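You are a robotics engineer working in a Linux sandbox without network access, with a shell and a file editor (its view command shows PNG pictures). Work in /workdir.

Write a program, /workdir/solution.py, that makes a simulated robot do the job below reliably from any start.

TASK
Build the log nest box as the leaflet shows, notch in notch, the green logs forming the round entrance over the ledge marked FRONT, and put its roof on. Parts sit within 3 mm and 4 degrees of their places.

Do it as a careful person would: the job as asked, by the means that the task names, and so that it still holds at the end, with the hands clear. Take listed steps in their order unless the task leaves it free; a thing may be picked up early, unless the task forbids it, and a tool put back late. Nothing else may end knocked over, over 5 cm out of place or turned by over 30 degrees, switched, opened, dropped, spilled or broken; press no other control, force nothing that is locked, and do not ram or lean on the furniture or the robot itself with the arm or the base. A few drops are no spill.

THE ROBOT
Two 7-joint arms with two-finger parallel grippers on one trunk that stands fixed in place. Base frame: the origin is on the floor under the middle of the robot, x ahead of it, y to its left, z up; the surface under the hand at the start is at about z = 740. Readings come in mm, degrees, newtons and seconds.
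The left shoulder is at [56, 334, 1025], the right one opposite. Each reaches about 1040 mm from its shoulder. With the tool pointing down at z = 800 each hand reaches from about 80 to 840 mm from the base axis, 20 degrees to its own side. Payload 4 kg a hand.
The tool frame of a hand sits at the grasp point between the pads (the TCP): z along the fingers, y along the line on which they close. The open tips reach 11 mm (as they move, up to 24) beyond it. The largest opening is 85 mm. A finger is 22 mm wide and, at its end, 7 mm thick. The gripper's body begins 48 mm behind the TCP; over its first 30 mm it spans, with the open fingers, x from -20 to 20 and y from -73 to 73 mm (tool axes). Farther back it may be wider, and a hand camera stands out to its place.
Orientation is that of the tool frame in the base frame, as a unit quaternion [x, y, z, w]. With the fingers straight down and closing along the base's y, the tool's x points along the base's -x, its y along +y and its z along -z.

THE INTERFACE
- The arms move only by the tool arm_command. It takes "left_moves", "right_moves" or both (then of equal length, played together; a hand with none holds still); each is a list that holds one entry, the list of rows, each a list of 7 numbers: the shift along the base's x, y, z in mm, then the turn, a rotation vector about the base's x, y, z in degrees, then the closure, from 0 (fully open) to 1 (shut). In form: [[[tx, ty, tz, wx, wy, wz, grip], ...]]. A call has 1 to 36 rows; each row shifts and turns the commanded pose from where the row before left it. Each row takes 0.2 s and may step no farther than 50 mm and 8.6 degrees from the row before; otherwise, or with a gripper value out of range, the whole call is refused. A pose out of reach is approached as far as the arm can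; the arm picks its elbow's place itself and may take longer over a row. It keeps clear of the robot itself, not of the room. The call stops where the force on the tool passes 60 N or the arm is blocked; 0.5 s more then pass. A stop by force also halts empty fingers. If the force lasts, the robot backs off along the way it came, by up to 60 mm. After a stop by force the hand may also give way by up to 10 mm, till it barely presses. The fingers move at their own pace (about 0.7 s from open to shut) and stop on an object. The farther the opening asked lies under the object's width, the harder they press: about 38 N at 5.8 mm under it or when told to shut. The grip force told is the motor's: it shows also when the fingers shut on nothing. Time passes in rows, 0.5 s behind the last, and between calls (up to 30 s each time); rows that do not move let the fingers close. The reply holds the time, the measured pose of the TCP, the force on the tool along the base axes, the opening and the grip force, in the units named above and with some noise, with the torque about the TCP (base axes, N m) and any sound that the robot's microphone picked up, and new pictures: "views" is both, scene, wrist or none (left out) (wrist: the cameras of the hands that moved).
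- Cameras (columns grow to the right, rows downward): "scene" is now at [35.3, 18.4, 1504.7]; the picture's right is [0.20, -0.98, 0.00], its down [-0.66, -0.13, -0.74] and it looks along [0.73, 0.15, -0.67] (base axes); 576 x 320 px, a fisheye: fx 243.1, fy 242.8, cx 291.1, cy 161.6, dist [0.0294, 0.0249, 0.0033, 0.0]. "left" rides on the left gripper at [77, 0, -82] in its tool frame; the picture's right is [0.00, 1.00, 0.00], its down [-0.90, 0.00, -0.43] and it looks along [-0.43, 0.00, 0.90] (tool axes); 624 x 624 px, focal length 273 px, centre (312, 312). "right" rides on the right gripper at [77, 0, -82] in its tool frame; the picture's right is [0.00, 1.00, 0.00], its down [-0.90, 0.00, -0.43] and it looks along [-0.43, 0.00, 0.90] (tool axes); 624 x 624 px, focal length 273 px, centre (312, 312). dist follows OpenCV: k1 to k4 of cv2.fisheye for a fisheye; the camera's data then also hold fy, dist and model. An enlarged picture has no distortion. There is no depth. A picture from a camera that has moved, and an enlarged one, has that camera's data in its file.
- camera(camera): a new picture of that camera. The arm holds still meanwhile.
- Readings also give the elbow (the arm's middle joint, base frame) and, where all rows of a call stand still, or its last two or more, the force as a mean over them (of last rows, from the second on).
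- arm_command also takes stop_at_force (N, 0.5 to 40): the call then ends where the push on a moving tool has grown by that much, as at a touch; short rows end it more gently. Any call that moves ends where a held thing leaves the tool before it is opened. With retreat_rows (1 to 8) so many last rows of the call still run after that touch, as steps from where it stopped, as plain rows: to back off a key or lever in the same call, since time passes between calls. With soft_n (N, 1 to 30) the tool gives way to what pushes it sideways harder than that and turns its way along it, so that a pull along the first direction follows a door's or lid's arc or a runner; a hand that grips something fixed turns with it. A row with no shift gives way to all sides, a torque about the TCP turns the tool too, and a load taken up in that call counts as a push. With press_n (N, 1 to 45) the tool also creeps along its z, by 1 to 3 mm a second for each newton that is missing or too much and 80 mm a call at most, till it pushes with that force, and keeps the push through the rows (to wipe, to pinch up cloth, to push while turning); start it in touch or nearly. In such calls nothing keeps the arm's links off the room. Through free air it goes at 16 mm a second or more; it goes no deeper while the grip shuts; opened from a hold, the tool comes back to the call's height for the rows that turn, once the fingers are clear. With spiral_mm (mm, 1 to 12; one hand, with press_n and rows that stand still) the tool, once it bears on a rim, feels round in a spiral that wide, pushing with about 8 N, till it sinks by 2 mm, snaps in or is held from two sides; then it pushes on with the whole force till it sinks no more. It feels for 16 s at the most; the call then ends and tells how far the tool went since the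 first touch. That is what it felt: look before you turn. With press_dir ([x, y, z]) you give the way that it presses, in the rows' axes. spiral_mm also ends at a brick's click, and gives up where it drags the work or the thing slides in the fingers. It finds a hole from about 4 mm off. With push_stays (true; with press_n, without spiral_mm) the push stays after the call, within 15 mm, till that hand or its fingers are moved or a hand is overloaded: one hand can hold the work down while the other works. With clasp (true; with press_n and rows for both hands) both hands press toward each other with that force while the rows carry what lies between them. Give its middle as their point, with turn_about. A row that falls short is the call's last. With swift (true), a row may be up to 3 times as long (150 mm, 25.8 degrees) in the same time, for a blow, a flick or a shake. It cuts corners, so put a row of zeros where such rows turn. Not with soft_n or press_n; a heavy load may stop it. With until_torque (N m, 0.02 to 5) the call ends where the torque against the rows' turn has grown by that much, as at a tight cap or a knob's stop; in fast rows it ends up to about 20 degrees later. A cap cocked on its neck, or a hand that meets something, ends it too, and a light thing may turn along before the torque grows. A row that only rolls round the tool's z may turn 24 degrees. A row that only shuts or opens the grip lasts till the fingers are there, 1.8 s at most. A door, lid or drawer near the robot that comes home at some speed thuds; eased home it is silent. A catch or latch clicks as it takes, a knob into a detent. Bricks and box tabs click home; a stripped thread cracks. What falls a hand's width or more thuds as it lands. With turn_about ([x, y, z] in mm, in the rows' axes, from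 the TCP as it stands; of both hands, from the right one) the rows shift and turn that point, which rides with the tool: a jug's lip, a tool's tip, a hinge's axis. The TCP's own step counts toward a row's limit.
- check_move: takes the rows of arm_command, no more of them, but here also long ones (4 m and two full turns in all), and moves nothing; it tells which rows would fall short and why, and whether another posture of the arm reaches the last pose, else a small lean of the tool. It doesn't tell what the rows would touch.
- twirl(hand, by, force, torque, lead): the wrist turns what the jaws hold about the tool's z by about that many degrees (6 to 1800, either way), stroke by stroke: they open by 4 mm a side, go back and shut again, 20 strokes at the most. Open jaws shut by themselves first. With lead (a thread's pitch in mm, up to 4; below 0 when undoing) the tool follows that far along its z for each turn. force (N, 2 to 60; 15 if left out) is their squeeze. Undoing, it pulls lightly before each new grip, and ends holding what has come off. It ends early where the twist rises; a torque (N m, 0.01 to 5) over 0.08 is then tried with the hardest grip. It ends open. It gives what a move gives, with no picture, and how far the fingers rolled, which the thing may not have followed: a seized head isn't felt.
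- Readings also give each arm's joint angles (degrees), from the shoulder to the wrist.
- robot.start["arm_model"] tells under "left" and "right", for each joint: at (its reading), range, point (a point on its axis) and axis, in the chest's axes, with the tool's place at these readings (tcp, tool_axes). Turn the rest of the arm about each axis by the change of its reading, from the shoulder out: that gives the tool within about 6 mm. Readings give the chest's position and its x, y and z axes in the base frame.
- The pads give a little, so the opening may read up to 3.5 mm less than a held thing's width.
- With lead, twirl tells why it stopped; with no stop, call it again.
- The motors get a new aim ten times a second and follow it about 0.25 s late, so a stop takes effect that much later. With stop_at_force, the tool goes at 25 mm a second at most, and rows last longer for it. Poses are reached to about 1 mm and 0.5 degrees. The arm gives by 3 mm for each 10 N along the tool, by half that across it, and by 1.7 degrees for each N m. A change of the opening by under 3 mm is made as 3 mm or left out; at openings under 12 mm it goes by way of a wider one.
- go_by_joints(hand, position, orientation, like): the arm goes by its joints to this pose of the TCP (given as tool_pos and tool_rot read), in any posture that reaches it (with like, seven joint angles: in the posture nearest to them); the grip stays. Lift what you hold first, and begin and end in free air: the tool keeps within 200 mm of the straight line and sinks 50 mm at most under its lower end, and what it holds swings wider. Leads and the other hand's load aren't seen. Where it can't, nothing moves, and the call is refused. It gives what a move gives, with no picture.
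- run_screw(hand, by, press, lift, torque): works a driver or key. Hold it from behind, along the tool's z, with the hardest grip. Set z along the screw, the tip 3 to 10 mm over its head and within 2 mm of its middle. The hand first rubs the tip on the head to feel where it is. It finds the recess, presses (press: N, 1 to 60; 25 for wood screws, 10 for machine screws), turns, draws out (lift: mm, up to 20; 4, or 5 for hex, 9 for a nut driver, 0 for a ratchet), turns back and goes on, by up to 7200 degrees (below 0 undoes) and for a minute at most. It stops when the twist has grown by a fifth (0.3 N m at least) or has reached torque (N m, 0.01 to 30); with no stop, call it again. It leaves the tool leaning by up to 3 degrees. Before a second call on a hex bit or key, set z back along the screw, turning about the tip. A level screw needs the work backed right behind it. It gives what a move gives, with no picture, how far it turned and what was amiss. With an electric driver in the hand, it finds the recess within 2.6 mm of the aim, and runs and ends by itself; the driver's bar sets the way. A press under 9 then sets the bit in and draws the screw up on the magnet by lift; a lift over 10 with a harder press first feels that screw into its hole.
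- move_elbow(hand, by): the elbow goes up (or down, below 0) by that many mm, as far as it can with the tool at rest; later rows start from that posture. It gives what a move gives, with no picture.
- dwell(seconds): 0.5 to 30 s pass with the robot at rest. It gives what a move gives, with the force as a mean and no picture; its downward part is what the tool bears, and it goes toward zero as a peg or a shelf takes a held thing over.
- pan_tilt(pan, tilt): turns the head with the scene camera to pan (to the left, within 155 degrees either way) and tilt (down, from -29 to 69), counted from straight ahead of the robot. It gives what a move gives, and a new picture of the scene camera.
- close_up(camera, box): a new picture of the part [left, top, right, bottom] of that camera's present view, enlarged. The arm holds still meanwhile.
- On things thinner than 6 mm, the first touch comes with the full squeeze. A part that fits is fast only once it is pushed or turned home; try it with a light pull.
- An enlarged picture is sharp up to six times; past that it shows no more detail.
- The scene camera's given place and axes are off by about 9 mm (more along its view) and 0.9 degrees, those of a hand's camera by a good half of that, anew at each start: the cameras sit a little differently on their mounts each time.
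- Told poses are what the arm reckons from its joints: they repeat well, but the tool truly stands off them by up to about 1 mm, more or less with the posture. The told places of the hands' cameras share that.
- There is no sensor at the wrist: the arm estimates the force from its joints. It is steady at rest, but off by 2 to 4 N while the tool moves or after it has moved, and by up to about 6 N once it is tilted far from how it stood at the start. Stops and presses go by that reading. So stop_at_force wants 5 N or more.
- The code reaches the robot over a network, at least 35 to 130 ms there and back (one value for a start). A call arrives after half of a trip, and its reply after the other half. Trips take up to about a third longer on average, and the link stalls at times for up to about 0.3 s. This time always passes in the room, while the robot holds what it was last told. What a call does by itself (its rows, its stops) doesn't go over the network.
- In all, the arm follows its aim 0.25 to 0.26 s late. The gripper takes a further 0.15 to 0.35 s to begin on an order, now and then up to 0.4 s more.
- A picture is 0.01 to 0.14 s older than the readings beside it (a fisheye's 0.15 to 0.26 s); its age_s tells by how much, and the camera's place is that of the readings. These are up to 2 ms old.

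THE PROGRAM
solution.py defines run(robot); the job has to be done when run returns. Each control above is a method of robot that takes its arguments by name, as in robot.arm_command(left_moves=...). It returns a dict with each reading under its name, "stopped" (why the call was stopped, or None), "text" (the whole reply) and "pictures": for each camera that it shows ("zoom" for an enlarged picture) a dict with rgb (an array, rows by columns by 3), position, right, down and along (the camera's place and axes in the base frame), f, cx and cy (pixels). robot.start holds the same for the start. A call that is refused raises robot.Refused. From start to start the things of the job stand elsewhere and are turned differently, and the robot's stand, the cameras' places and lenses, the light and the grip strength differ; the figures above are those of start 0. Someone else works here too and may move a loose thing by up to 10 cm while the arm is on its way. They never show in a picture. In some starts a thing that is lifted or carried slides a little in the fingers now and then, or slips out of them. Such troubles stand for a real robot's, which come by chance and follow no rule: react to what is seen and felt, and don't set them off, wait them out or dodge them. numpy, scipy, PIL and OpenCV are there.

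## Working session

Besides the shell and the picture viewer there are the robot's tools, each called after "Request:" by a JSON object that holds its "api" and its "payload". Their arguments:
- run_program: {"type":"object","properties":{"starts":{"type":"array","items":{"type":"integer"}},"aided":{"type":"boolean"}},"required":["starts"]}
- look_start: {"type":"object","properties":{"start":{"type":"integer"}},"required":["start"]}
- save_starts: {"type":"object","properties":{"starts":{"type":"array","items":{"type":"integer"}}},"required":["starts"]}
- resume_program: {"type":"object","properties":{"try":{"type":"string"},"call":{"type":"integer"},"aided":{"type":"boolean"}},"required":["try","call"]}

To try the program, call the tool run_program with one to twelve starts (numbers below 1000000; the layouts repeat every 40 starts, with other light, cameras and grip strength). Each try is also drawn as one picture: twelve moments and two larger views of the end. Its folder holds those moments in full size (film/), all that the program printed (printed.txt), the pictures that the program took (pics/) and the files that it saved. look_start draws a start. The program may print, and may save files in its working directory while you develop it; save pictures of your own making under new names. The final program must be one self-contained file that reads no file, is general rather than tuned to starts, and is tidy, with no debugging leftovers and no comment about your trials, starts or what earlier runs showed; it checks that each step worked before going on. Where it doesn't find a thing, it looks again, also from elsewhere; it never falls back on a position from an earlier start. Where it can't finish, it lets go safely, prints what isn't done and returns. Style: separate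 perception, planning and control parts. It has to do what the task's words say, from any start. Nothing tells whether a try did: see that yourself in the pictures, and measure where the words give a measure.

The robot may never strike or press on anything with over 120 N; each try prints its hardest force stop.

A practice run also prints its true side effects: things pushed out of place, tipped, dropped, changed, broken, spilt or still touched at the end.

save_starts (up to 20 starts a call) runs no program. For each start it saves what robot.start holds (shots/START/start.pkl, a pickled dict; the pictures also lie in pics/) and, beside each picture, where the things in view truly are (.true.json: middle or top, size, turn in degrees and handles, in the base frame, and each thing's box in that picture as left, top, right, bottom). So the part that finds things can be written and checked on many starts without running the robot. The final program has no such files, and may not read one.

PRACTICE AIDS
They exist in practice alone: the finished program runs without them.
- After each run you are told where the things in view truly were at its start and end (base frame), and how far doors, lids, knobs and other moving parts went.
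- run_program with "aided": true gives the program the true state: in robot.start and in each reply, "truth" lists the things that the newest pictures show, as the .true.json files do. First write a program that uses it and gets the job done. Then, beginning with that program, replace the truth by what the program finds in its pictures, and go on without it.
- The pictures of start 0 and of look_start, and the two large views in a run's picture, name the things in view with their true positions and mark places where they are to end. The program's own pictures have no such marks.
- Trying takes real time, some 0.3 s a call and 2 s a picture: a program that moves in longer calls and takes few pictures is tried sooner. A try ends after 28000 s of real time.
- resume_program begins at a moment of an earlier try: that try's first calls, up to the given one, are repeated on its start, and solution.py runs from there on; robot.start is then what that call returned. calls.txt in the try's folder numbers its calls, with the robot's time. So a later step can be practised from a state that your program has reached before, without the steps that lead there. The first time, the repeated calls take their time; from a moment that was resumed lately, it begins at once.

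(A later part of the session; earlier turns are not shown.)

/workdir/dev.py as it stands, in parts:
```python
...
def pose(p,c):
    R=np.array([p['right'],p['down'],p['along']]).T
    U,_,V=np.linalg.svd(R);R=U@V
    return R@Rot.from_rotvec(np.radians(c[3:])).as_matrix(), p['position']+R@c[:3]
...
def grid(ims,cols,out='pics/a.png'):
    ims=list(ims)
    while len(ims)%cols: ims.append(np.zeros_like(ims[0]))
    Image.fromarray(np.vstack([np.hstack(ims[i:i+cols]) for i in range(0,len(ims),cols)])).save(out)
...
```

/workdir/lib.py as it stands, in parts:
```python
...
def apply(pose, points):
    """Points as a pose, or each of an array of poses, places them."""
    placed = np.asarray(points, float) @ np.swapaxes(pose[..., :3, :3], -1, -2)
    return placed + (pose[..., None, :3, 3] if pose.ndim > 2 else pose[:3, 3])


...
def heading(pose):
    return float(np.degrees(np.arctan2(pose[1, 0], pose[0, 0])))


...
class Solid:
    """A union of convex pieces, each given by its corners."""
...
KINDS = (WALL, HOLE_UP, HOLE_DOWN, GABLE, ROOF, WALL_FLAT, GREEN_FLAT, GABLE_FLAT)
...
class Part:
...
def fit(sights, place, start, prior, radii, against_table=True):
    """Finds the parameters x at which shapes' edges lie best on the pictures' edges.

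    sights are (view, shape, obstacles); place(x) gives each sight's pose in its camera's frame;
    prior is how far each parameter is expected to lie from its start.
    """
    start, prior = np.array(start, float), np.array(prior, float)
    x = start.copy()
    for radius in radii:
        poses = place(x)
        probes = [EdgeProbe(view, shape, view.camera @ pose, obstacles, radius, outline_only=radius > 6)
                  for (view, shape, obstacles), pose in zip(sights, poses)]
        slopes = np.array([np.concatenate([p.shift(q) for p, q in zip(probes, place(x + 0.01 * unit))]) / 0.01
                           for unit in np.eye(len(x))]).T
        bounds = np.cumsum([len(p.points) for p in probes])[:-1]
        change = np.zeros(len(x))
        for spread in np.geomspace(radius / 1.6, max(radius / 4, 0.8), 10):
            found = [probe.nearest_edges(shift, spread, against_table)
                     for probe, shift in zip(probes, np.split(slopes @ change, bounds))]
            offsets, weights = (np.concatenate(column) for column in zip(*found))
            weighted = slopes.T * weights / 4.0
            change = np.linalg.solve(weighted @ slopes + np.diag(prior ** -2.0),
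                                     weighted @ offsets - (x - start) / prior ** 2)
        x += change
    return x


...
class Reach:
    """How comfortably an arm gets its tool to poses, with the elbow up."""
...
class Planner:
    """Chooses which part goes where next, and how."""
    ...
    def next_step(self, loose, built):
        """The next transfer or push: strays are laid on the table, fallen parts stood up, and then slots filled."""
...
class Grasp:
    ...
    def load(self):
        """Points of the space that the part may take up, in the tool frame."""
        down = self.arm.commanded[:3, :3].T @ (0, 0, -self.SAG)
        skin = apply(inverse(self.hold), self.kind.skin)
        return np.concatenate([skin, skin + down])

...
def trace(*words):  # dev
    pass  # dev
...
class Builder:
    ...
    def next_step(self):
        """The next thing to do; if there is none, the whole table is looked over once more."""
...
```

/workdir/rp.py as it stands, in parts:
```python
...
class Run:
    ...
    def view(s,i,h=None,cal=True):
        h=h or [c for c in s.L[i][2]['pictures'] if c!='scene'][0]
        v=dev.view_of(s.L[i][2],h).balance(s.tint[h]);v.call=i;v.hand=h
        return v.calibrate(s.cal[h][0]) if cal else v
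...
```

Request:
{"api": "run_program", "payload": {"starts": [42,44,46,47,49,52,58,59]}}

```text
start 42: the program ran to its end; ended at 1090 s after 411 calls; force stops 0; side effects: none; picture: runs/016_start42/film.png
truly, at the start (base frame, mm): wall log middle [563.0, 194.0, 756.0], turned 0.0 degrees; wall log middle [586.0, 257.0, 756.0], turned -2.0 degrees; wall log middle [593.0, 313.0, 756.0], turned -1.0 degrees; wall log middle [591.0, 373.0, 756.0], turned 0.0 degrees; wall log middle [573.0, 422.0, 756.0], turned -5.0 degrees; wall log middle [593.0, 517.0, 756.0], turned 5.0 degrees; wall log middle [857.0, 192.0, 756.0], turned 0.0 degrees; wall log middle [797.0, 249.0, 756.0], turned 1.0 degrees; entrance log middle [561.0, -68.0, 756.0], turned -5.0 degrees; wall log middle [780.0, 299.0, 756.0], turned -8.0 degrees; wall log middle [780.0, 361.0, 756.0], turned -1.0 degrees; wall log middle [826.0, 411.0, 756.0], turned -7.0 degrees; entrance log middle [564.0, -156.0, 756.0], turned 6.0 degrees; wall log middle [792.0, 490.0, 756.0], turned -10.0 degrees; wall log middle [580.0, -217.0, 756.0], turned -4.0 degrees; wall log middle [579.0, -277.0, 756.0], turned 4.0 degrees
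truly, at the end (base frame, mm): wall log middle [773.0, 51.0, 838.0], turned 90.0 degrees; wall log middle [657.0, 50.0, 772.0], turned -90.0 degrees; wall log middle [715.0, 109.0, 789.0], turned 0.0 degrees; wall log middle [716.0, 109.0, 821.0], turned 0.0 degrees; wall log middle [716.0, 108.0, 854.0], turned 0.0 degrees; wall log middle [716.0, 108.0, 887.0], turned 0.0 degrees; wall log middle [657.0, 51.0, 805.0], turned 89.0 degrees; wall log middle [715.0, -8.0, 789.0], turned 0.0 degrees; entrance log middle [657.0, 50.0, 838.0], turned 90.0 degrees; wall log middle [714.0, -7.0, 821.0], turned 0.0 degrees; wall log middle [715.0, -8.0, 854.0], turned 0.0 degrees; wall log middle [773.0, 50.0, 772.0], turned -90.0 degrees; entrance log middle [658.0, 49.0, 870.0], turned -90.0 degrees; wall log middle [900.0, 74.0, 769.0], turned 172.0 degrees; wall log middle [773.0, 50.0, 805.0], turned -91.0 degrees; wall log middle [774.0, 50.0, 870.0], turned 90.0 degrees
Stopped early: no part that fits is within reach
Not done: step 9, right wall log; step 10, back gable; step 10, front gable; step 11, roof

start 44: the program ran to its end; ended at 1154 s after 426 calls; force stops 0; side effects: none; picture: runs/016_start44/film.png
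truly, at the start (base frame, mm): wall log middle [547.0, 260.0, 756.0], turned -6.0 degrees; wall log middle [523.0, 317.0, 756.0], turned -2.0 degrees; wall log middle [517.0, 362.0, 756.0], turned 4.0 degrees; wall log middle [543.0, 421.0, 756.0], turned -1.0 degrees; wall log middle [533.0, 466.0, 756.0], turned -2.0 degrees; wall log middle [544.0, 550.0, 756.0], turned -9.0 degrees; wall log middle [734.0, 250.0, 756.0], turned 10.0 degrees; wall log middle [734.0, 312.0, 756.0], turned 0.0 degrees; entrance log middle [534.0, -54.0, 756.0], turned -6.0 degrees; wall log middle [714.0, 365.0, 756.0], turned -2.0 degrees; wall log middle [744.0, 417.0, 756.0], turned 5.0 degrees; wall log middle [726.0, 466.0, 756.0], turned -2.0 degrees; entrance log middle [535.0, -107.0, 756.0], turned -1.0 degrees; wall log middle [860.0, 516.0, 756.0], turned -2.0 degrees; wall log middle [512.0, -168.0, 756.0], turned 2.0 degrees; wall log middle [520.0, -229.0, 756.0], turned 4.0 degrees
truly, at the end (base frame, mm): wall log middle [607.0, 100.0, 772.0], turned 90.0 degrees; wall log middle [666.0, 41.0, 789.0], turned -1.0 degrees; wall log middle [666.0, 41.0, 821.0], turned 0.0 degrees; wall log middle [666.0, 157.0, 854.0], turned 0.0 degrees; wall log middle [666.0, 158.0, 886.0], turned 0.0 degrees; wall log middle [665.0, 42.0, 886.0], turned 0.0 degrees; wall log middle [608.0, 100.0, 805.0], turned 90.0 degrees; entrance log middle [608.0, 99.0, 837.0], turned -90.0 degrees; wall log middle [666.0, 158.0, 789.0], turned 0.0 degrees; wall log middle [666.0, 41.0, 854.0], turned 0.0 degrees; entrance log middle [608.0, 100.0, 870.0], turned -90.0 degrees; wall log middle [666.0, 157.0, 821.0], turned 0.0 degrees; gable middle [607.0, 101.0, 922.0], turned 90.0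 degrees; gable middle [723.0, 100.0, 922.0], turned -90.0 degrees; nest box roof middle [665.0, 100.0, 940.0], turned -90.0 degrees

start 46: the program ran to its end; ended at 1147 s after 421 calls; force stops 0; side effects: none; picture: runs/016_start46/film.png
truly, at the start (base frame, mm): wall log middle [540.0, 131.0, 756.0], turned 4.0 degrees; wall log middle [516.0, 212.0, 756.0], turned 4.0 degrees; wall log middle [535.0, 259.0, 756.0], turned -1.0 degrees; wall log middle [522.0, 303.0, 756.0], turned 5.0 degrees; wall log middle [512.0, 367.0, 756.0], turned -5.0 degrees; wall log middle [547.0, 466.0, 756.0], turned -1.0 degrees; wall log middle [750.0, 120.0, 756.0], turned 2.0 degrees; wall log middle [704.0, 194.0, 756.0], turned 4.0 degrees; entrance log middle [554.0, -116.0, 756.0], turned -1.0 degrees; wall log middle [733.0, 257.0, 756.0], turned 9.0 degrees; wall log middle [713.0, 318.0, 756.0], turned -1.0 degrees; wall log middle [746.0, 370.0, 756.0], turned 1.0 degrees; entrance log middle [524.0, -204.0, 756.0], turned 1.0 degrees; wall log middle [831.0, 435.0, 756.0], turned 10.0 degrees; wall log middle [514.0, -258.0, 756.0], turned -2.0 degrees; wall log middle [535.0, -311.0, 756.0], turned 0.0 degrees
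truly, at the end (base frame, mm): wall log middle [607.0, -1.0, 772.0], turned -90.0 degrees; wall log middle [665.0, 57.0, 854.0], turned 0.0 degrees; wall log middle [607.0, -1.0, 805.0], turned -90.0 degrees; wall log middle [666.0, 58.0, 886.0], turned 0.0 degrees; wall log middle [665.0, -59.0, 854.0], turned 0.0 degrees; wall log middle [665.0, 57.0, 789.0], turned 0.0 degrees; entrance log middle [607.0, 0.0, 837.0], turned -90.0 degrees; wall log middle [664.0, -59.0, 789.0], turned 0.0 degrees; wall log middle [666.0, 57.0, 821.0], turned 0.0 degrees; wall log middle [665.0, -59.0, 821.0], turned 0.0 degrees; entrance log middle [607.0, -1.0, 870.0], turned -90.0 degrees; wall log middle [666.0, -58.0, 886.0], turned 0.0 degrees; gable middle [723.0, 0.0, 922.0], turned -90.0 degrees; gable middle [608.0, 0.0, 922.0], turned 90.0 degrees; nest box roof middle [666.0, 0.0, 940.0], turned -90.0 degrees

start 47: the program ran to its end; ended at 1576 s after 611 calls; force stops 0; side effects: none; picture: runs/016_start47/film.png
truly, at the start (base frame, mm): wall log middle [574.0, 54.0, 756.0], turned -5.0 degrees; wall log middle [576.0, 122.0, 756.0], turned 0.0 degrees; wall log middle [581.0, 171.0, 756.0], turned -2.0 degrees; wall log middle [599.0, 225.0, 756.0], turned 0.0 degrees; wall log middle [585.0, 263.0, 756.0], turned -1.0 degrees; wall log middle [662.0, 366.0, 756.0], turned 5.0 degrees; wall log middle [790.0, 35.0, 756.0], turned 3.0 degrees; wall log middle [770.0, 100.0, 756.0], turned 5.0 degrees; entrance log middle [695.0, -225.0, 756.0], turned 5.0 degrees; wall log middle [779.0, 173.0, 756.0], turned 1.0 degrees; wall log middle [791.0, 222.0, 756.0], turned -1.0 degrees; wall log middle [780.0, 263.0, 756.0], turned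 1.0 degrees; entrance log middle [595.0, -281.0, 756.0], turned -6.0 degrees; wall log middle [729.0, 318.0, 756.0], turned 4.0 degrees; wall log middle [596.0, -360.0, 756.0], turned 10.0 degrees; wall log middle [585.0, -411.0, 756.0], turned 0.0 degrees
truly, at the end (base frame, mm): wall log middle [715.0, -158.0, 789.0], turned 0.0 degrees; wall log middle [715.0, -157.0, 821.0], turned 0.0 degrees; wall log middle [773.0, -100.0, 805.0], turned 90.0 degrees; wall log middle [773.0, -99.0, 838.0], turned 90.0 degrees; wall log middle [773.0, -100.0, 870.0], turned 90.0 degrees; wall log middle [715.0, -42.0, 789.0], turned 0.0 degrees; wall log middle [773.0, -100.0, 772.0], turned 90.0 degrees; wall log middle [657.0, -100.0, 772.0], turned -90.0 degrees; entrance log middle [657.0, -100.0, 838.0], turned 90.0 degrees; wall log middle [715.0, -41.0, 821.0], turned 0.0 degrees; wall log middle [715.0, -41.0, 854.0], turned 0.0 degrees; wall log middle [715.0, -42.0, 887.0], turned 0.0 degrees; entrance log middle [657.0, -100.0, 870.0], turned 90.0 degrees; wall log middle [657.0, -100.0, 805.0], turned -90.0 degrees; wall log middle [715.0, -158.0, 854.0], turned 0.0 degrees; wall log middle [715.0, -158.0, 887.0], turned 0.0 degrees
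Stopped early: no part that fits is within reach
Not done: step 10, back gable; step 10, front gable; step 11, roof

start 49: the program ran to its end; ended at 1104 s after 413 calls; force stops 0; side effects: none; picture: runs/016_start49/film.png
truly, at the start (base frame, mm): wall log middle [546.0, 160.0, 756.0], turned 4.0 degrees; wall log middle [535.0, 207.0, 756.0], turned 0.0 degrees; wall log middle [551.0, 256.0, 756.0], turned 7.0 degrees; wall log middle [535.0, 311.0, 756.0], turned 0.0 degrees; wall log middle [537.0, 369.0, 756.0], turned -1.0 degrees; wall log middle [545.0, 462.0, 756.0], turned -4.0 degrees; wall log middle [762.0, 140.0, 756.0], turned 1.0 degrees; wall log middle [783.0, 190.0, 756.0], turned -3.0 degrees; entrance log middle [511.0, -163.0, 756.0], turned 3.0 degrees; wall log middle [813.0, 264.0, 756.0], turned -180.0 degrees; wall log middle [735.0, 306.0, 756.0], turned -2.0 degrees; wall log middle [747.0, 353.0, 756.0], turned -2.0 degrees; entrance log middle [535.0, -207.0, 756.0], turned -1.0 degrees; wall log middle [727.0, 433.0, 756.0], turned -15.0 degrees; wall log middle [528.0, -266.0, 756.0], turned 6.0 degrees; wall log middle [510.0, -316.0, 756.0], turned 1.0 degrees
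truly, at the end (base frame, mm): wall log middle [665.0, -59.0, 886.0], turned 0.0 degrees; wall log middle [607.0, -1.0, 805.0], turned -90.0 degrees; wall log middle [607.0, 0.0, 772.0], turned -90.0 degrees; entrance log middle [607.0, -1.0, 837.0], turned 90.0 degrees; wall log middle [665.0, 57.0, 886.0], turned 180.0 degrees; entrance log middle [607.0, -1.0, 870.0], turned -90.0 degrees; wall log middle [665.0, -58.0, 854.0], turned 0.0 degrees; gable middle [608.0, -1.0, 922.0], turned 90.0 degrees; gable middle [723.0, -2.0, 922.0], turned 90.0 degrees; nest box roof middle [666.0, -1.0, 940.0], turned -90.0 degrees

start 52: the program ran to its end; ended at 2451 s after 943 calls; force stops 0; side effects: none; picture: runs/016_start52/film.png
truly, at the start (base frame, mm): wall log middle [570.0, 116.0, 756.0], turned -1.0 degrees; wall log middle [514.0, 181.0, 756.0], turned 0.0 degrees; wall log middle [520.0, 235.0, 756.0], turned -7.0 degrees; wall log middle [518.0, 287.0, 756.0], turned -1.0 degrees; wall log middle [521.0, 342.0, 756.0], turned -1.0 degrees; wall log middle [583.0, 476.0, 756.0], turned 6.0 degrees; wall log middle [755.0, 121.0, 756.0], turned 1.0 degrees; wall log middle [730.0, 192.0, 756.0], turned -2.0 degrees; entrance log middle [570.0, -140.0, 756.0], turned 6.0 degrees; wall log middle [735.0, 259.0, 756.0], turned -1.0 degrees; wall log middle [740.0, 309.0, 756.0], turned 5.0 degrees; wall log middle [757.0, 374.0, 756.0], turned 2.0 degrees; entrance log middle [578.0, -200.0, 756.0], turned -2.0 degrees; wall log middle [766.0, 415.0, 756.0], turned 2.0 degrees; wall log middle [570.0, -264.0, 756.0], turned 8.0 degrees; wall log middle [537.0, -312.0, 756.0], turned 0.0 degrees
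truly, at the end (base frame, mm): wall log middle [607.0, 0.0, 772.0], turned -90.0 degrees; entrance log middle [607.0, 1.0, 837.0], turned 90.0 degrees; wall log middle [607.0, 0.0, 805.0], turned -90.0 degrees; wall log middle [665.0, 57.0, 886.0], turned 0.0 degrees; entrance log middle [607.0, 0.0, 870.0], turned 90.0 degrees; wall log middle [664.0, -58.0, 886.0], turned 0.0 degrees; gable middle [606.0, 0.0, 922.0], turned 90.0 degrees; nest box roof middle [665.0, 0.0, 940.0], turned -90.0 degrees

start 58: the program ran to its end; ended at 2343 s after 866 calls; force stops 0; side effects: nest roof on the floor; picture: runs/016_start58/film.png
truly, at the start (base frame, mm): wall log middle [542.0, 137.0, 756.0], turned 19.0 degrees; wall log middle [537.0, 207.0, 756.0], turned -4.0 degrees; wall log middle [531.0, 256.0, 756.0], turned -2.0 degrees; wall log middle [538.0, 322.0, 756.0], turned 2.0 degrees; wall log middle [519.0, 368.0, 756.0], turned -2.0 degrees; wall log middle [537.0, 434.0, 756.0], turned -1.0 degrees; wall log middle [738.0, 154.0, 756.0], turned -3.0 degrees; wall log middle [724.0, 216.0, 756.0], turned 2.0 degrees; entrance log middle [527.0, -153.0, 756.0], turned -5.0 degrees; wall log middle [736.0, 264.0, 756.0], turned 7.0 degrees; wall log middle [728.0, 315.0, 756.0], turned -4.0 degrees; wall log middle [730.0, 363.0, 756.0], turned 1.0 degrees; entrance log middle [569.0, -198.0, 756.0], turned 0.0 degrees; wall log middle [787.0, 428.0, 756.0], turned 2.0 degrees; wall log middle [510.0, -257.0, 756.0], turned -6.0 degrees; wall log middle [518.0, -308.0, 756.0], turned -5.0 degrees
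truly, at the end (base frame, mm): wall log middle [723.0, 0.0, 772.0], turned 90.0 degrees; wall log middle [665.0, 58.0, 854.0], turned 0.0 degrees; wall log middle [665.0, 58.0, 821.0], turned 0.0 degrees; wall log middle [723.0, 1.0, 870.0], turned 90.0 degrees; wall log middle [665.0, -58.0, 821.0], turned 0.0 degrees; wall log middle [608.0, -1.0, 805.0], turned -90.0 degrees; wall log middle [607.0, -1.0, 772.0], turned -90.0 degrees; wall log middle [664.0, 59.0, 887.0], turned 0.0 degrees; entrance log middle [607.0, -1.0, 837.0], turned -90.0 degrees; wall log middle [665.0, 57.0, 789.0], turned 0.0 degrees; wall log middle [666.0, -59.0, 789.0], turned 0.0 degrees; wall log middle [664.0, -57.0, 887.0], turned 0.0 degrees; entrance log middle [607.0, 0.0, 870.0], turned 90.0 degrees; wall log middle [723.0, -1.0, 837.0], turned -90.0 degrees; wall log middle [665.0, -58.0, 854.0], turned 0.0 degrees; wall log middle [724.0, 0.0, 805.0], turned -90.0 degrees
Stopped early: no part that fits is within reach
Not done: step 11, roof

start 59: the program ran to its end; ended at 1777 s after 671 calls; force stops 0; side effects: none; picture: runs/016_start59/film.png
truly, at the start (base frame, mm): wall log middle [523.0, 149.0, 756.0], turned 8.0 degrees; wall log middle [510.0, 212.0, 756.0], turned -5.0 degrees; wall log middle [535.0, 259.0, 756.0], turned -1.0 degrees; wall log middle [518.0, 314.0, 756.0], turned 6.0 degrees; wall log middle [528.0, 363.0, 756.0], turned 2.0 degrees; wall log middle [648.0, 470.0, 756.0], turned -8.0 degrees; wall log middle [715.0, 122.0, 756.0], turned 4.0 degrees; wall log middle [760.0, 178.0, 756.0], turned 10.0 degrees; entrance log middle [531.0, -132.0, 756.0], turned -9.0 degrees; wall log middle [740.0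, 245.0, 756.0], turned -5.0 degrees; wall log middle [724.0, 300.0, 756.0], turned -4.0 degrees; wall log middle [734.0, 368.0, 756.0], turned -7.0 degrees; entrance log middle [542.0, -212.0, 756.0], turned 6.0 degrees; wall log middle [786.0, 418.0, 756.0], turned 3.0 degrees; wall log middle [528.0, -272.0, 756.0], turned -1.0 degrees; wall log middle [548.0, -330.0, 756.0], turned 3.0 degrees
truly, at the end (base frame, mm): wall log middle [666.0, -58.0, 789.0], turned 0.0 degrees; wall log middle [607.0, 0.0, 805.0], turned 90.0 degrees; wall log middle [607.0, -1.0, 772.0], turned -89.0 degrees; entrance log middle [607.0, -1.0, 837.0], turned 90.0 degrees; wall log middle [665.0, -58.0, 821.0], turned 0.0 degrees; entrance log middle [607.0, 0.0, 870.0], turned 90.0 degrees; wall log middle [665.0, -59.0, 854.0], turned 0.0 degrees; wall log middle [665.0, 57.0, 886.0], turned -1.0 degrees; wall log middle [665.0, -59.0, 886.0], turned -1.0 degrees; gable middle [723.0, -2.0, 922.0], turned 90.0 degrees; gable middle [607.0, 0.0, 922.0], turned -90.0 degrees; nest box roof middle [665.0, -1.0, 940.0], turned -91.0 degrees
```

```bash
cd /workdir; cat > ev2.sh <<'E'
# compact events: sh ev2.sh DIR [from] [to]
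awk -v a=${2:-0} -v b=${3:-99999} '$1>=a && $1<=b' runs/$1/trace.txt | grep -E "FORCED|found [a-zA-Z]|strays|PUSH|pushed|NO GRIP|NO STEP|STOPPED (stopped|[^f])|IN ITS|NOT SEEN|clue|END|PUT|relay|TURN|${4:-XXXX}" | sed -E 's/ +/ /g; s/\[ /[/g; s/\. / /g; s/\.\]/]/g; s/stopped in row//; s/; the commanded.*//' | cut -c1-${5:-135}
E
for s in 42 47 58; do echo == $s; sh ev2.sh 016_start$s; done
```

```text
== 42
29 FORCED wall 8 of 18 [45 92.2 91.9]
47 found WALLFLAT [806 164 750] [0 0] -41 r0.84 missing []
47 TURN WALLFLAT left [806.1 163.8 750 ] [-41.1 10 180 ] [-32.3 -0 18 ] 48.0 [695.4 45 828.2]
78 FORCED wall 10 of 15 [-80 35.4 91.6]
96 strays WALLFLAT [564 56 760] [-5 6] 140 r3619.84
96 relay WALLFLAT left [563.6 56.3 759.6] [-39.5 6.3 184.6] [-0 -0 16.5] 48.0 [595.7 201 750 ]
120 found WALLFLAT [595 201 750] [-0 0] -0 r0.88 missing []
120 TURN WALLFLAT left [595.2 201.2 750 ] [-0.2 10 180 ] [-32.3 0 18 ] 48.0 [595.4 180 816.5]
247 STOPPED  4 (left hand): the held thing left the tool
264 found wall [572 -279 756] [0 -0] 5 r0.73 missing []
270 FORCED wall 11 of 23 [-60.6 -147.6 153.7]
289 found WALLFLAT [692 -89 750] [-0 0] -19 r0.76 missing []
289 TURN WALLFLAT right [692.1 -89 750 ] [-19.2 -0 180 ] [30 0 16.5] 48.0 [595.4 315 796 ]
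346 FORCED wall 13 of 18 [6.5 41.6 221.7]
364 strays WALLFLAT [727 81 896] [-0 0] 179 r1566.82
364 PUSH WALLFLAT left [727.3 81 896.2] [-46.5 5.1 199.4] [619.5 78.1 914.7] [709.5 77.1 914.7] [807.3 80.2 896.2]
367 pushed False [0.3 1.2 -0.8 -0 -0 -0 ] [0.4 -0.8 0.1]
384 strays WALLFLAT [900 75 770] [-2 -13] -8 r1354.92
384 NO STEP
411 END 380 MB 155 s cpu
== 47
76 FORCED wall 9 of 15 [-24.3 88.7 124 ]
95 found WALLFLAT [682 59 750] [0 -0] -20 r0.85 missing []
95 TURN WALLFLAT left [682.1 58.6 750 ] [-20 10 180] [-32.3 0 18 ] 48.0 [645.3 135 828 ]
150 relay up left [693.8 -223.7 756 ] [4.7 38 180 ] [-81.6 0 16.7] 36.0 [805.2 110.4 756 ]
165 FORCED up 5 of 11 [14.3 140.4 172.3]
184 strays up [719 -10 810] [-38 44] 148 r2176.84
184 PUSH up right [718.7 -9.6 810.5] [12.4 19.3 185.4] [775.1 -52.8 896.2] [672.9 10.2 896.2] [625.1 48.2 810.5]
187 pushed False [-0.1 -0.9 0.1 0.1 -0.2 -0 ] [-0.6 0.1 0.2]
205 strays GREENFLAT [733 18 802] [-8 -41] -76 r2478.86
205 relay GREENFLAT left [732.7 18.4 801.7] [-69.9 60.9 166.9] [25.6 0 18.9] 48.0 [685.2 80.3 750 ]
229 found GREENFLAT [685 80 750] [-0 0] -30 r0.78 missing []
229 TURN GREENFLAT left [685.3 79.9 750 ] [-29.8 10 180 ] [-32.3 0 18 ] 48.0 [645.3 135 801.9]
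260 FORCED wall 7 of 11 [9.1 119.5 156.9]
279 found WALLFLAT [747 61 750] [0 -0] 7 r0.76 missing []
279 TURN WALLFLAT left [746.7 61 750 ] [6.8 10 180 ] [-32.3 0 18 ] 48.0 [645.3 135 806.2]
338 FORCED wall 6 of 12 [18.2 179.9 155.4]
356 found WALLFLAT [735 175 750] [0 -0] -13 r0.92 missing []
356 TURN WALLFLAT left [734.7 175.1 750 ] [-12.9 10 180 ] [-32.3 0 18 ] 48.0 [645.3 180 796 ]
377 FORCED wall 3 of 9 [-100.3 129.8 164.8]
395 found WALLFLAT [594 163 750] [0 -0] 26 r0.89 missing []
395 TURN WALLFLAT left [594.3 163.4 750 ] [26.2 10 180 ] [-32.3 0 18 ] 48.0 [645.3 180 796 ]
421 relay wall right [584.2 -410.3 756 ] [0.2 0 180 ] [27 0 15] 36.0 [595.3 -249.7 756 ]
435 FORCED wall 5 of 9 [-56.5 -99.1 204.4]
453 found WALLFLAT [650 -269 750] [0 0] 31 r0.91 missing []
453 TURN WALLFLAT right [650.5 -269.5 750 ] [31.2 10 180 ] [27.7 0 18 ] 48.0 [645.3 315 796 ]
474 FORCED wall 11 of 17 [-4.4 75.4 221.5]
493 found WALLFLAT [733 24 750] [-0 0] -1 r0.85 missing []
493 PUSH WALLFLAT left [733.1 23.9 750 ] [-0.9 -0 160 ] [632.7 33.8 768.8] [712.7 32.6 768.8] [803.1 22.9 750 ]
497 pushed False [-1.7 -0.7 -0.2 -0 0.2 0 ] [1.1 -0.2 -1.8]
514 found WALLFLAT [804 22 750] [0 -0] -1 r0.91 missing []
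514 PUSH WALLFLAT left [804 21.9 750 ] [83.6 -29.8 160.7] [831.6 -0.7 772.9] [833.3 79.3 772.9] [805 67.6 750 ]
517 pushed False [0.9 -1.3 1.4 -0.1 0.1 0.3] [1 -0.1 -0.8]
535 found WALLFLAT [796 77 750] [-0 0] 31 r0.89 missing []
535 TURN WALLFLAT left [795.7 76.8 750 ] [31 30 180] [23.5 0 18.9] 48.0 [745.3 360 796 ]
565 FORCED gable 24 of 29 [38.3 -72 239.1]
583 strays GABLEFLAT [869 -246 767] [34 -18] -34 r2522.82
583 NO STEP
610 found roof [794 -389 740] [-0 0] -1 r0.80 missing []
611 END 521 MB 193 s cpu
== 58
29 STOPPED  6 (right hand): the held thing left the tool
46 found WALLFLAT [563 196 750] [0 -0] 0 r0.80 missing []
46 relay wall left [723.8 215.9 756 ] [1.4 10 180 ] [-2.4 0 16.5] 36.0 [575.7 540.4 756 ]
55 TURN WALLFLAT right [562.6 195.9 750 ] [0.2 10 180 ] [-32.3 0 18 ] 48.0 [695.3 -45 828.2]
97 STOPPED  6 (left hand): the held thing left the tool
113 found wall [733 265 756] [-0 0] 8 r0.81 missing []
118 FORCED wall 5 of 9 [13.7 118.9 98.5]
136 strays wall [675 95 766] [0 -0] -0 r1783.81
136 relay wall left [674.6 94.7 766.2] [-0.3 20.1 180.2] [19.2 -0 31.3] 36.0 [725.5 240.3 756 ]
160 found wall [726 239 756] [-0 -0] -0 r0.82 missing []
174 FORCED wall 5 of 14 [29.4 159.6 90.2]
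192 found WALLFLAT [699 120 750] [-0 0] -8 r0.88 missing []
192 relay WALLFLAT right [699.3 119.6 750 ] [-7.5 38 180 ] [-82 0 18.4] 43.0 [725.5 180.3 750 ]
202 TURN WALLFLAT left [725.5 180.3 750 ] [-0 10 180] [-32.3 -0 18 ] 48.0 [595.3 180 823.9]
224 FORCED wall 6 of 11 [-53.1 -1.2 113.8]
242 strays wall [630 -1 799] [-11 -20] -151 r2325.68
242 relay wall right [629.9 -0.5 798.8] [25.5 -0.3 190 ] [4.8 0 17.3] 36.0 [665.5 180.3 756 ]
267 found wall [667 183 756] [-0 -0] 30 r0.79 missing []
283 FORCED wall 11 of 16 [7.6 -52.8 124 ]
302 strays wall [677 -58 821] [-0 -0] -72 r2212.74
302 relay wall left [676.7 -58.1 820.6] [-71.8 20.2 179.7] [-4.8 0 17.3] 36.0 [725.5 210.3 756 ]
327 found wall [726 209 756] [0 0] -0 r0.82 missing []
346 found WALLFLAT [512 172 750] [0 -0] 0 r0.87 missing []
346 TURN WALLFLAT right [512.1 171.8 750 ] [0.3 10 180 ] [-32.3 0 18 ] 48.0 [595.3 -180 828 ]
377 FORCED wall 9 of 14 [-80.7 92.9 121.8]
395 strays WALLFLAT [600 127 784] [0 -25] -72 r2914.91
395 relay WALLFLAT left [599.7 127.2 783.5] [-72.3 25.3 180.2] [0 -0 16.5] 48.0 [665.4 150.3 750 ]
419 found WALLFLAT [666 150 750] [0 -0] 0 r0.90 missing []
419 TURN WALLFLAT left [665.7 150 750 ] [0.4 10 180 ] [-32.3 0 18 ] 48.0 [595.3 180 828 ]
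424 STOPPED  6 (left hand): the held thing left the tool
440 found WALLFLAT [667 148 750] [0 0] -4 r0.92 missing []
440 TURN WALLFLAT left [667.4 147.5 750 ] [-3.8 10 180 ] [-32.3 -0 18 ] 48.0 [595.3 180 828 ]
462 FORCED wall 11 of 15 [-41 34.2 123.7]
480 strays WALLFLAT [619 21 799] [-12 23] -52 r3673.86
480 relay WALLFLAT left [619.4 21.4 798.5] [-47.9 -3.8 168.5] [25.6 -0 18.9] 48.0 [725.5 210.3 750 ]
504 found WALLFLAT [727 211 750] [0 -0] 0 r0.81 missing []
504 TURN WALLFLAT left [727.3 210.8 750 ] [0.3 10 180 ] [-32.3 -0 18 ] 48.0 [595.3 180 828 ]
544 FORCED wall 10 of 15 [10.7 41.4 156.4]
563 strays wall [675 24 837] [3 0] -179 r1358.66
563 relay wall left [674.8 23.8 837.2] [1.9 20.2 176.5] [-19.2 0 31.3] 36.0 [725.5 270.3 756 ]
588 found wall [726 270 756] [-0 -0] -0 r0.82 missing []
593 STOPPED  6 (left hand): the held thing left the tool
609 found WALLFLAT [721 299 750] [0 0] 5 r0.89 missing []
609 TURN WALLFLAT left [721 298.6 750 ] [4.9 10 180 ] [-32.3 -0 18 ] 48.0 [595.3 225 828 ]
630 FORCED wall 4 of 11 [-92.5 44.9 156.6]
649 found WALLFLAT [552 145 750] [0 0] 44 r0.85 missing []
649 TURN WALLFLAT left [552.3 145 750 ] [44.2 10 180 ] [-32.3 0 18 ] 48.0 [595.3 225 823.4]
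680 FORCED wall 6 of 16 [-42.4 -149.2 134.1]
699 found wall [643 -159 756] [0 0] -35 r0.73 missing []
798 FORCED roof 9 of 15 [0.2 -139.9 329.7]
816 strays 
839 NO STEP
854 strays 
866 END 370 MB 341 s cpu
```

```bash
cd /workdir && for s in 44 46 49 52 59; do echo == $s; sh ev2.sh 016_start$s | grep -vE "TURN|found WALLFLAT .*missing \[\]" | cut -c1-110; done; grep -h -B6 "STOPPED stopped" runs/01[0-6]_*/trace.txt | grep -E "^[0-9]+ (step|relay|TURN)" | awk '{for(i=2;i<=NF;i++) if($i=="left"||$i=="right") k=$(i-1); print k}' | sort | uniq -c
```

```text
== 44
38 FORCED wall 8 of 14 [-78.1 52.8 89.5]
56 strays WALLFLAT [562 145 765] [0 0] -58 r3164.90
56 relay WALLFLAT left [562.2 144.9 765.1] [-57.6 10 180.2] [27.7 0 18 ] 48.0 [665.8 250.2 750 ]
111 FORCED wall 4 of 8 [17.4 112.3 98.9]
172 found wall [549 274 756] [0 0] -3 r0.78 missing []
234 FORCED up 8 of 16 [-104.1 -84.4 156 ]
253 strays GREENFLAT [507 73 750] [0 0] 90 r1795.84
302 FORCED wall 14 of 19 [56.3 104.8 189.3]
320 strays WALLFLAT [710 223 810] [-0 53] 98 r804.86
320 relay WALLFLAT left [710 223.2 810.4] [98.5 -42.9 179.6] [-2.3 0 18 ] 48.0 [726 340 750]
426 END 385 MB 148 s cpu
== 46
28 FORCED wall 5 of 15 [53.8 76.5 91.5]
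47 strays WALLFLAT [739 88 772] [6 -15] -141 r2737.86
47 relay WALLFLAT left [738.9 88.4 771.9] [41.4 4.9 174.3] [4.4 0 18.9] 48.0 [726.7 539.8 750 ]
147 FORCED wall 6 of 10 [9.2 121.2 126.4]
165 found wall [674 128 756] [-0 0] -2 r0.84 missing []
189 FORCED wall 7 of 16 [-40.9 130.9 151.8]
240 FORCED up 10 of 16 [-82.1 -55 155.9]
258 strays GREENFLAT [566 -0 799] [23 36] -136 r1730.82
258 relay GREENFLAT left [565.5 -0.4 799.2] [-148.2 -8.9 199.4] [-36.5 0 18.9] 48.0 [603.5 -149.6 750 ]
284 found GREENFLAT [604 -151 750] [0 -0] 0 r0.88 missing []
354 FORCED wall 10 of 15 [-27.9 148.7 176.4]
372 found wall [637 144 756] [-0 -0] -1 r0.78 missing []
421 END 511 MB 134 s cpu
== 49
104 FORCED wall 9 of 15 [-0.7 78.6 157.3]
145 FORCED wall 7 of 17 [-59 -150.1 147.7]
164 relay up left [511.3 -162.7 756 ] [3.1 10 180 ] [-26.4 -0 16.5] 36.0 [635.2 210.2 756 ]
205 FORCED up 8 of 14 [-41.8 55.7 155.3]
223 found GREENFLAT [596 137 750] [-0 -0] -145 r0.78 missing []
293 FORCED wall 8 of 12 [12.9 119.2 190.2]
350 FORCED gable 12 of 18 [52.4 -143.8 240.5]
368 found GABLEFLAT [531 -156 750] [-0 0] -119 r0.75 missing []
413 END 400 MB 96 s cpu
== 52
66 FORCED wall 11 of 15 [22.7 22.3 124.2]
84 strays wall [685 28 810] [-11 28] -111 r2402.83
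84 relay wall right [684.9 27.7 809.6] [66.7 38.4 192.5] [2.4 0 16.5] 36.0 [724.2 -449.6 756 ]
108 found wall [724 -449 756] [-0 -0] -0 r0.82 missing []
113 STOPPED  5 (right hand): the held thing left the tool
130 found wall [520 236 756] [-0 0] -7 r0.86 missing []
146 STOPPED  6 (left hand): the held thing left the tool
162 relay wall left [517.1 286.2 756 ] [0.7 -0 180 ] [24 0 29] 36.0 [695.1 210.4 756 ]
222 STOPPED  6 (left hand): the held thing left the tool
238 found wall [514 243 756] [-0 0] 60 r0.79 missing []
243 FORCED wall 18 of 23 [27.8 39.5 156.9]
261 strays wall [698 26 851] [-3 -4] 110 r1803.70
261 relay wall left [697.8 26.3 851.1] [-71.2 15.5 183.6] [4.8 -0 17.3] 36.0 [725.2 270.4 756 ]
285 found wall [725 270 756] [0 -0] 0 r0.80 missing []
310 STOPPED  6 (left hand): the held thing left the tool
359 STOPPED  6 (right hand): the held thing left the tool
376 found wall [512 120 756] [0 -0] 60 r0.74 missing []
413 FORCED wall 9 of 13 [8.9 122.3 189 ]
472 FORCED gable 14 of 18 [37.1 -80.3 241.3]
490 strays GABLEFLAT [754 -189 765] [26 15] 146 r2782.82
490 PUSH GABLEFLAT right [753.6 -188.6 764.6] [4.3 19.3 174.6] [712.1 -224.5 805.8] [752 -179.6 805.8] [786.8 
493 pushed False [-0.6 -0.3 0.7 -0.1 -0 -0.1] [0.2 0 -0.6]
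510 strays GABLEFLAT [760 -173 761] [19 11] 156 r3894.86
510 PUSH GABLEFLAT right [760.2 -172.7 760.9] [-29.8 17.2 190.3] [727.3 -218.7 797.9] [746.2 -183.5 797.9] [77
513 pushed False [0.2 -0.6 0.3 -0.1 0 0 ] [-0.5 -1.2 -0.1]
530 found GABLEFLAT [767 -138 750] [-0 0] 173 r0.90 missing []
530 PUSH GABLEFLAT right [767.3 -138 750 ] [38.5 -0 180 ] [687.6 -182.9 770.3] [691 -153.1 770.3] [767.9 -132.
533 pushed False [0.4 0.4 -0.1 0.1 -0.1 0.1] [-0.3 -0.8 -2.1]
550 found GABLEFLAT [773 -128 750] [-0 0] 163 r0.94 missing []
550 PUSH GABLEFLAT right [772.8 -127.7 750 ] [24.5 33.6 190.3] [858.4 -167.2 772.9] [829.8 -158.2 772.9] [753.
553 pushed False [0.6 0.2 1.3 -0.3 0.1 -0.2] [-0.1 -0.2 -2.3]
570 found GABLEFLAT [764 -127 750] [0 0] 158 r0.97 missing []
570 PUSH GABLEFLAT right [764.1 -127.1 750 ] [-23.8 9.8 197.5] [737.1 -181.9 775.8] [748.5 -154.2 775.8] [771.
573 pushed False [0.9 0.1 0.7 0.1 -0.1 0.1] [-0.6 -2 -0.6]
590 found GABLEFLAT [771 -110 750] [-0 0] 162 r0.86 missing []
590 PUSH GABLEFLAT right [771.2 -110.4 750 ] [24.3 33.6 190.3] [847.7 -90.9 772.9] [838.7 -119.5 772.9] [769.5
593 pushed False [0.4 -0.7 -0 0.1 -0.3 0.1] [1.5 -0.1 -1.7]
610 found GABLEFLAT [771 -111 750] [-0 0] 162 r0.89 missing []
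610 PUSH GABLEFLAT right [771 -110.6 750 ] [72.5 50 180 ] [815 -87.6 768.6] [805.9 -116.3 768.6] [767.1 -123.1
613 pushed False [1.1 0.6 2 -0.1 -0.1 -0 ] [3 0.7 -0.1]
630 found GABLEFLAT [768 -124 750] [-0 0] 153 r0.93 missing []
630 PUSH GABLEFLAT right [768 -124.2 750 ] [15.3 33.6 190.3] [846.6 -117 772.9] [833.2 -143.8 772.9] [765.4 -1
633 pushed False [0.3 0.2 1.1 -0.2 -0.1 -0.2] [0 -1.1 -1.7]
650 found GABLEFLAT [768 -124 750] [-0 0] 153 r0.91 missing []
650 PUSH GABLEFLAT right [768.1 -124.4 750 ] [64.9 9.8 162.5] [850.1 -110.1 768.8] [836.6 -136.9 768.8] [765.5
653 pushed False [0.3 -0.2 0.1 0.2 -0.2 -0.1] [0.2 -0.3 -1.3]
670 found GABLEFLAT [768 -125 750] [-0 0] 153 r0.91 missing []
670 PUSH GABLEFLAT right [768.2 -124.5 750 ] [63.3 35 180 ] [852.2 -122.1 772.9] [838.7 -148.9 772.9] [765.5 -
673 pushed False [0.5 0.4 0.7 0.1 -0.1 -0.1] [0.3 -0.3 -0.7]
690 found GABLEFLAT [768 -124 750] [-0 0] 153 r0.94 missing []
690 PUSH GABLEFLAT right [768.3 -124.1 750 ] [-26.6 0 215 ] [817.4 -104.2 765.9] [804 -131 765.9] [762.4 -135.
693 pushed False [0.6 0.2 0.6 -0.1 -0.1 -0 ] [-0.1 0.1 1 ]
710 found GABLEFLAT [752 -136 750] [0 0] 161 r0.90 missing []
710 PUSH GABLEFLAT right [752.2 -136.1 750 ] [73 9.8 162.5] [839.3 -169.8 768.8] [810.8 -160.2 768.8] [733.2 -
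713 pushed False [-0.4 -0.5 -0.1 -0.1 -0 -0.1] [1.4 -1.9 -2 ]
730 found GABLEFLAT [737 -136 750] [0 0] 161 r0.89 missing []
730 PUSH GABLEFLAT right [737.3 -135.8 750 ] [-20.8 9.8 197.5] [825.9 -174.4 768.8] [797.6 -164.5 768.8] [718.
733 pushed False [0.6 0.4 0.6 0 0.2 0.2] [1.5 -0.7 -1.8]
750 found GABLEFLAT [722 -133 750] [0 0] 157 r0.92 missing []
750 PUSH GABLEFLAT right [722.2 -132.5 750 ] [-24.1 9.8 197.5] [808.4 -176.2 768.8] [780.7 -164.7 768.8] [703.
753 pushed False [-0.3 0.3 0.6 -0 0.1 -0.1] [0.5 -1.7 -1.6]
770 found GABLEFLAT [706 -132 750] [-0 0] 156 r0.79 missing []
770 PUSH GABLEFLAT right [706.3 -131.9 750 ] [-22.5 -9.8 197.5] [761 -105.3 768.8] [728.5 -178.4 768.8] [687.7
773 pushed False [0.5 -0.2 -1 -0.1 -0.2 -0.2] [1.3 -0.8 -1.5]
790 found GABLEFLAT [654 -172 750] [-0 0] 171 r0.87 missing []
790 relay roof right [806.6 -289.5 740 ] [0.8 30 180 ] [-6.9 0 96.1] 38.0 [545.3 300.6 740 ]
806 found roof [809 -311 740] [0 0] 6 r0.87 missing []
837 FORCED gable 8 of 14 [-79.3 -142.7 240 ]
860 found gable [554 -380 756] [0 0] 12 r0.80 missing []
880 FORCED gable 8 of 14 [-79.4 -142.7 239.9]
898 found GABLEFLAT [510 -271 750] [0 -0] 43 r0.85 missing []
898 relay GABLEFLAT right [509.9 -271.2 750 ] [43.5 0 180 ] [0 0 8.7] 85.0 [514.6 -179.3 750 ]
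943 END 366 MB 293 s cpu
== 59
38 strays wall [715 124 760] [23 1] 5 r891.42
38 relay wall left [714.7 124 759.5] [-3 17.6 204.5] [19.2 0 31.3] 36.0 [726.1 537.9 756 ]
44 STOPPED  6 (left hand): the held thing left the tool
60 found wall [720 124 756] [-0 0] -0 r0.74 missing []
79 FORCED wall 4 of 17 [28.9 144.2 92.3]
97 found wall [692 144 756] [-0 0] -8 r0.85 missing []
131 STOPPED  6 (left hand): the held thing left the tool
182 FORCED wall 9 of 15 [-82.4 112.8 121.7]
222 FORCED wall 8 of 14 [-20.8 103.6 124.1]
240 found WALLFLAT [592 200 750] [0 0] 30 r0.76 missing ['wall']
240 strays WALLFLAT [669 114 787] [0 -28] -59 r1963.78
240 relay WALLFLAT left [668.5 113.9 786.8] [-58.7 27.7 180.1] [0 -0 16.5] 48.0 [725.7 297.9 750 ]
303 FORCED wall 7 of 11 [-78 27.1 123.3]
322 strays WALLFLAT [594 2 795] [-28 -18] 64 r2279.68
322 relay WALLFLAT left [594.3 2 794.7] [75.4 35.7 146.4] [-4.4 -0 18.9] 48.0 [725.4 177.9 750 ]
351 STOPPED  6 (left hand): the held thing left the tool
373 STOPPED  7 (left hand): the held thing left the tool
410 FORCED wall 6 of 11 [-88.7 39.9 123.1]
429 strays WALLFLAT [595 5 796] [28 20] -117 r1928.72
429 relay WALLFLAT left [595.4 4.6 796 ] [75.2 37.1 145.5] [34.4 -0 18.9] 48.0 [725.4 177.9 750 ]
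564 FORCED wall 12 of 17 [-18.8 151.1 180 ]
643 FORCED roof 9 of 15 [11.1 -129.3 325.5]
661 found roof [688 -210 740] [0 -0] -3 r0.83 missing []
671 END 367 MB 215 s cpu
      3 WALLFLAT
      2 down
      1 gable
     19 wall
```

```bash
cd /workdir && cat > mv.py <<'E'
"""python3 mv.py RUN call call ... : montage of the program's pictures"""
import sys,rp,dev,cv2
R=rp.Run('runs/'+sys.argv[1]);ims=[]
for c in sys.argv[2:]:
    if ':' in c: r,c=c.split(':');R=rp.Run('runs/'+r)
    c=int(c)
    while not R.L[c][2]['pictures']: c-=1
    im=cv2.resize(R.view(c).rgb[:520],None,fx=.68,fy=.68,interpolation=cv2.INTER_AREA).copy();cv2.putText(im,str(c),(5,20),0,.7,(255,255,0),2);ims.append(im)
dev.grid(ims,3)
E
python3 mv.py 016_start42 352 358 376 016_start47:571 577 016_start58:810
```

```text
(no output)
```

View /workdir/pics/a.png

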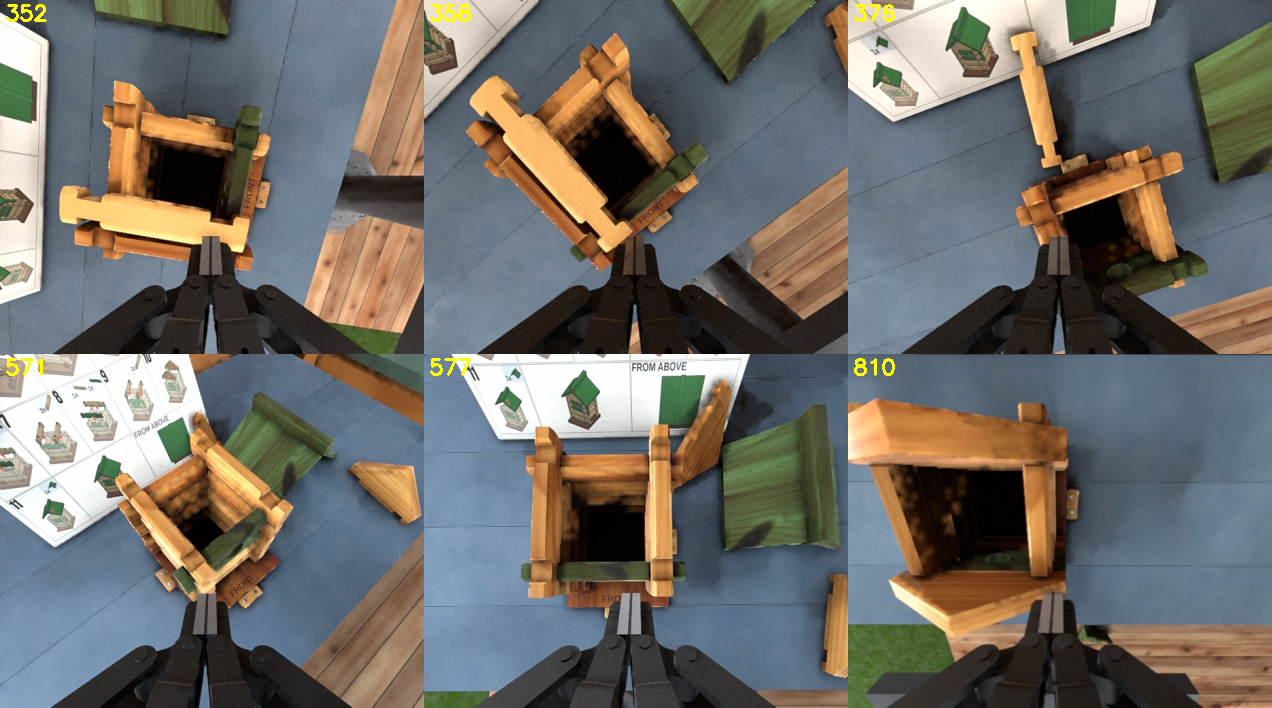

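```bash
cd /workdir && sed -n 1,16p runs/016_start59/trace.txt | cut -c1-140; python3 mv.py 016_start59 5 8 9 27 33 42; cat > t44.py <<'E'
import sys,pickle,time,numpy as np,lib as S
np.set_printoptions(suppress=True,precision=0,linewidth=200)
def planner(run,call):
    st=[s for s in pickle.load(open(f'runs/{run}/states.pkl','rb')) if s['call']==call and s['at']=='next_step'][0]
    P=S.Planner({h:S.Reach(st['start'],h) for h in ('left','right')},S.Part(S.BASE,st['bases']['left']),S.Solid(st['top']))
    return P,[S.Part(S.KINDS[k],p) for k,p in st['loose']],P.finished[:st['built']]
def tell(s):
    if s is None: return None
    if isinstance(s,S.Push): return f"PUSH {s.part.kind.name} {s.hand} {s.part.pose[:3,3]} tip {S.apply(s.start,(0,0,24))} by {s.end[:3,3]-s.start[:3,3]} -> {s.goal[:3,3]} {S.heading(s.goal):.0f}"
    return f"{'slot' if s.slot else 'turn' if s.onward else 'relay'} {s.part.kind.name} {s.hand} {s.part.pose[:3,3]} hold {s.hold[:3,3]} -> {s.goal[:3,3]}"
if __name__=='__main__':
    for a in sys.argv[1:]:
        r,c=a.split(':');P,l,b=planner(r,int(c));t=time.time();print(a,tell(P.next_step(l,b)),round(time.time()-t,1),'s')
E
python3 t44.py 016_start42:364 016_start42:384 016_start47:583 016_start52:490 016_start52:530
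```

```text
12 left [ 1.4  3.  -1.5 -0.3  0.3 -0.2] [665.1  -2.  739.1] -0.11
23 right [ 7.6  1.5 -6.5 -0.3 -0.4 -0.1] [665.2   1.  740.9] 0.11
23 start missing ['wall']
38 found  missing ['wall']
38 strays wall [715. 124. 760.] [23.  1.] 5 r891.42
38 relay wall left [714.7 124.  759.5] [ -3.   17.6 204.5] [19.2  0.  31.3] 36.0 [726.1 537.9 756. ]
40   look 0.61 [ 0.5 -2.3 -0.4]
41   look 0.63 [ 0.5  1.  -0.1]
43   grip 19.6 [ 1.5  0.6 -1.  -0.   0.3 -0. ] [-0.7 -0.9  1.4]
44 STOPPED stopped in row 6 (left hand): the held thing left the tool; the commanded pose is now the measured one
44 DROPPED at [737.1 114.2 831.1]
60 found wall [720. 124. 756.] [-0.  0.] -0 r0.74 missing []
60 step 2, back wall log wall right [719.7 124.2 756. ] [ -0.5  30.  180. ] [-7.  -0.  17.3] 36.0 
62   look 0.78 [0.1 1.8 0.4]
63   look 0.75 [ 1.2 -0.3 -0.1]
65   grip 20.0 [-0.3 -0.3  0.5  0.3  0.1 -0. ] [ 0.9 -0.7 -0.2]
016_start42:364 PUSH WALLFLAT left [727.  81. 896.] tip [627.  82. 892.] by [90. -1.  0.] -> [807.  80. 896.] 179 2.0 s
016_start42:384 None 1.4 s
016_start47:583 None 1.4 s
016_start52:490 PUSH GABLEFLAT right [ 754. -189.  765.] tip [ 720. -226.  783.] by [40. 45.  0.] -> [ 787. -151.  765.] 146 1.7 s
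016_start52:530 PUSH GABLEFLAT right [ 767. -138.  750.] tip [ 688. -183.  746.] by [ 3. 30.  0.] -> [ 768. -132.  750.] 163 2.0 s
```

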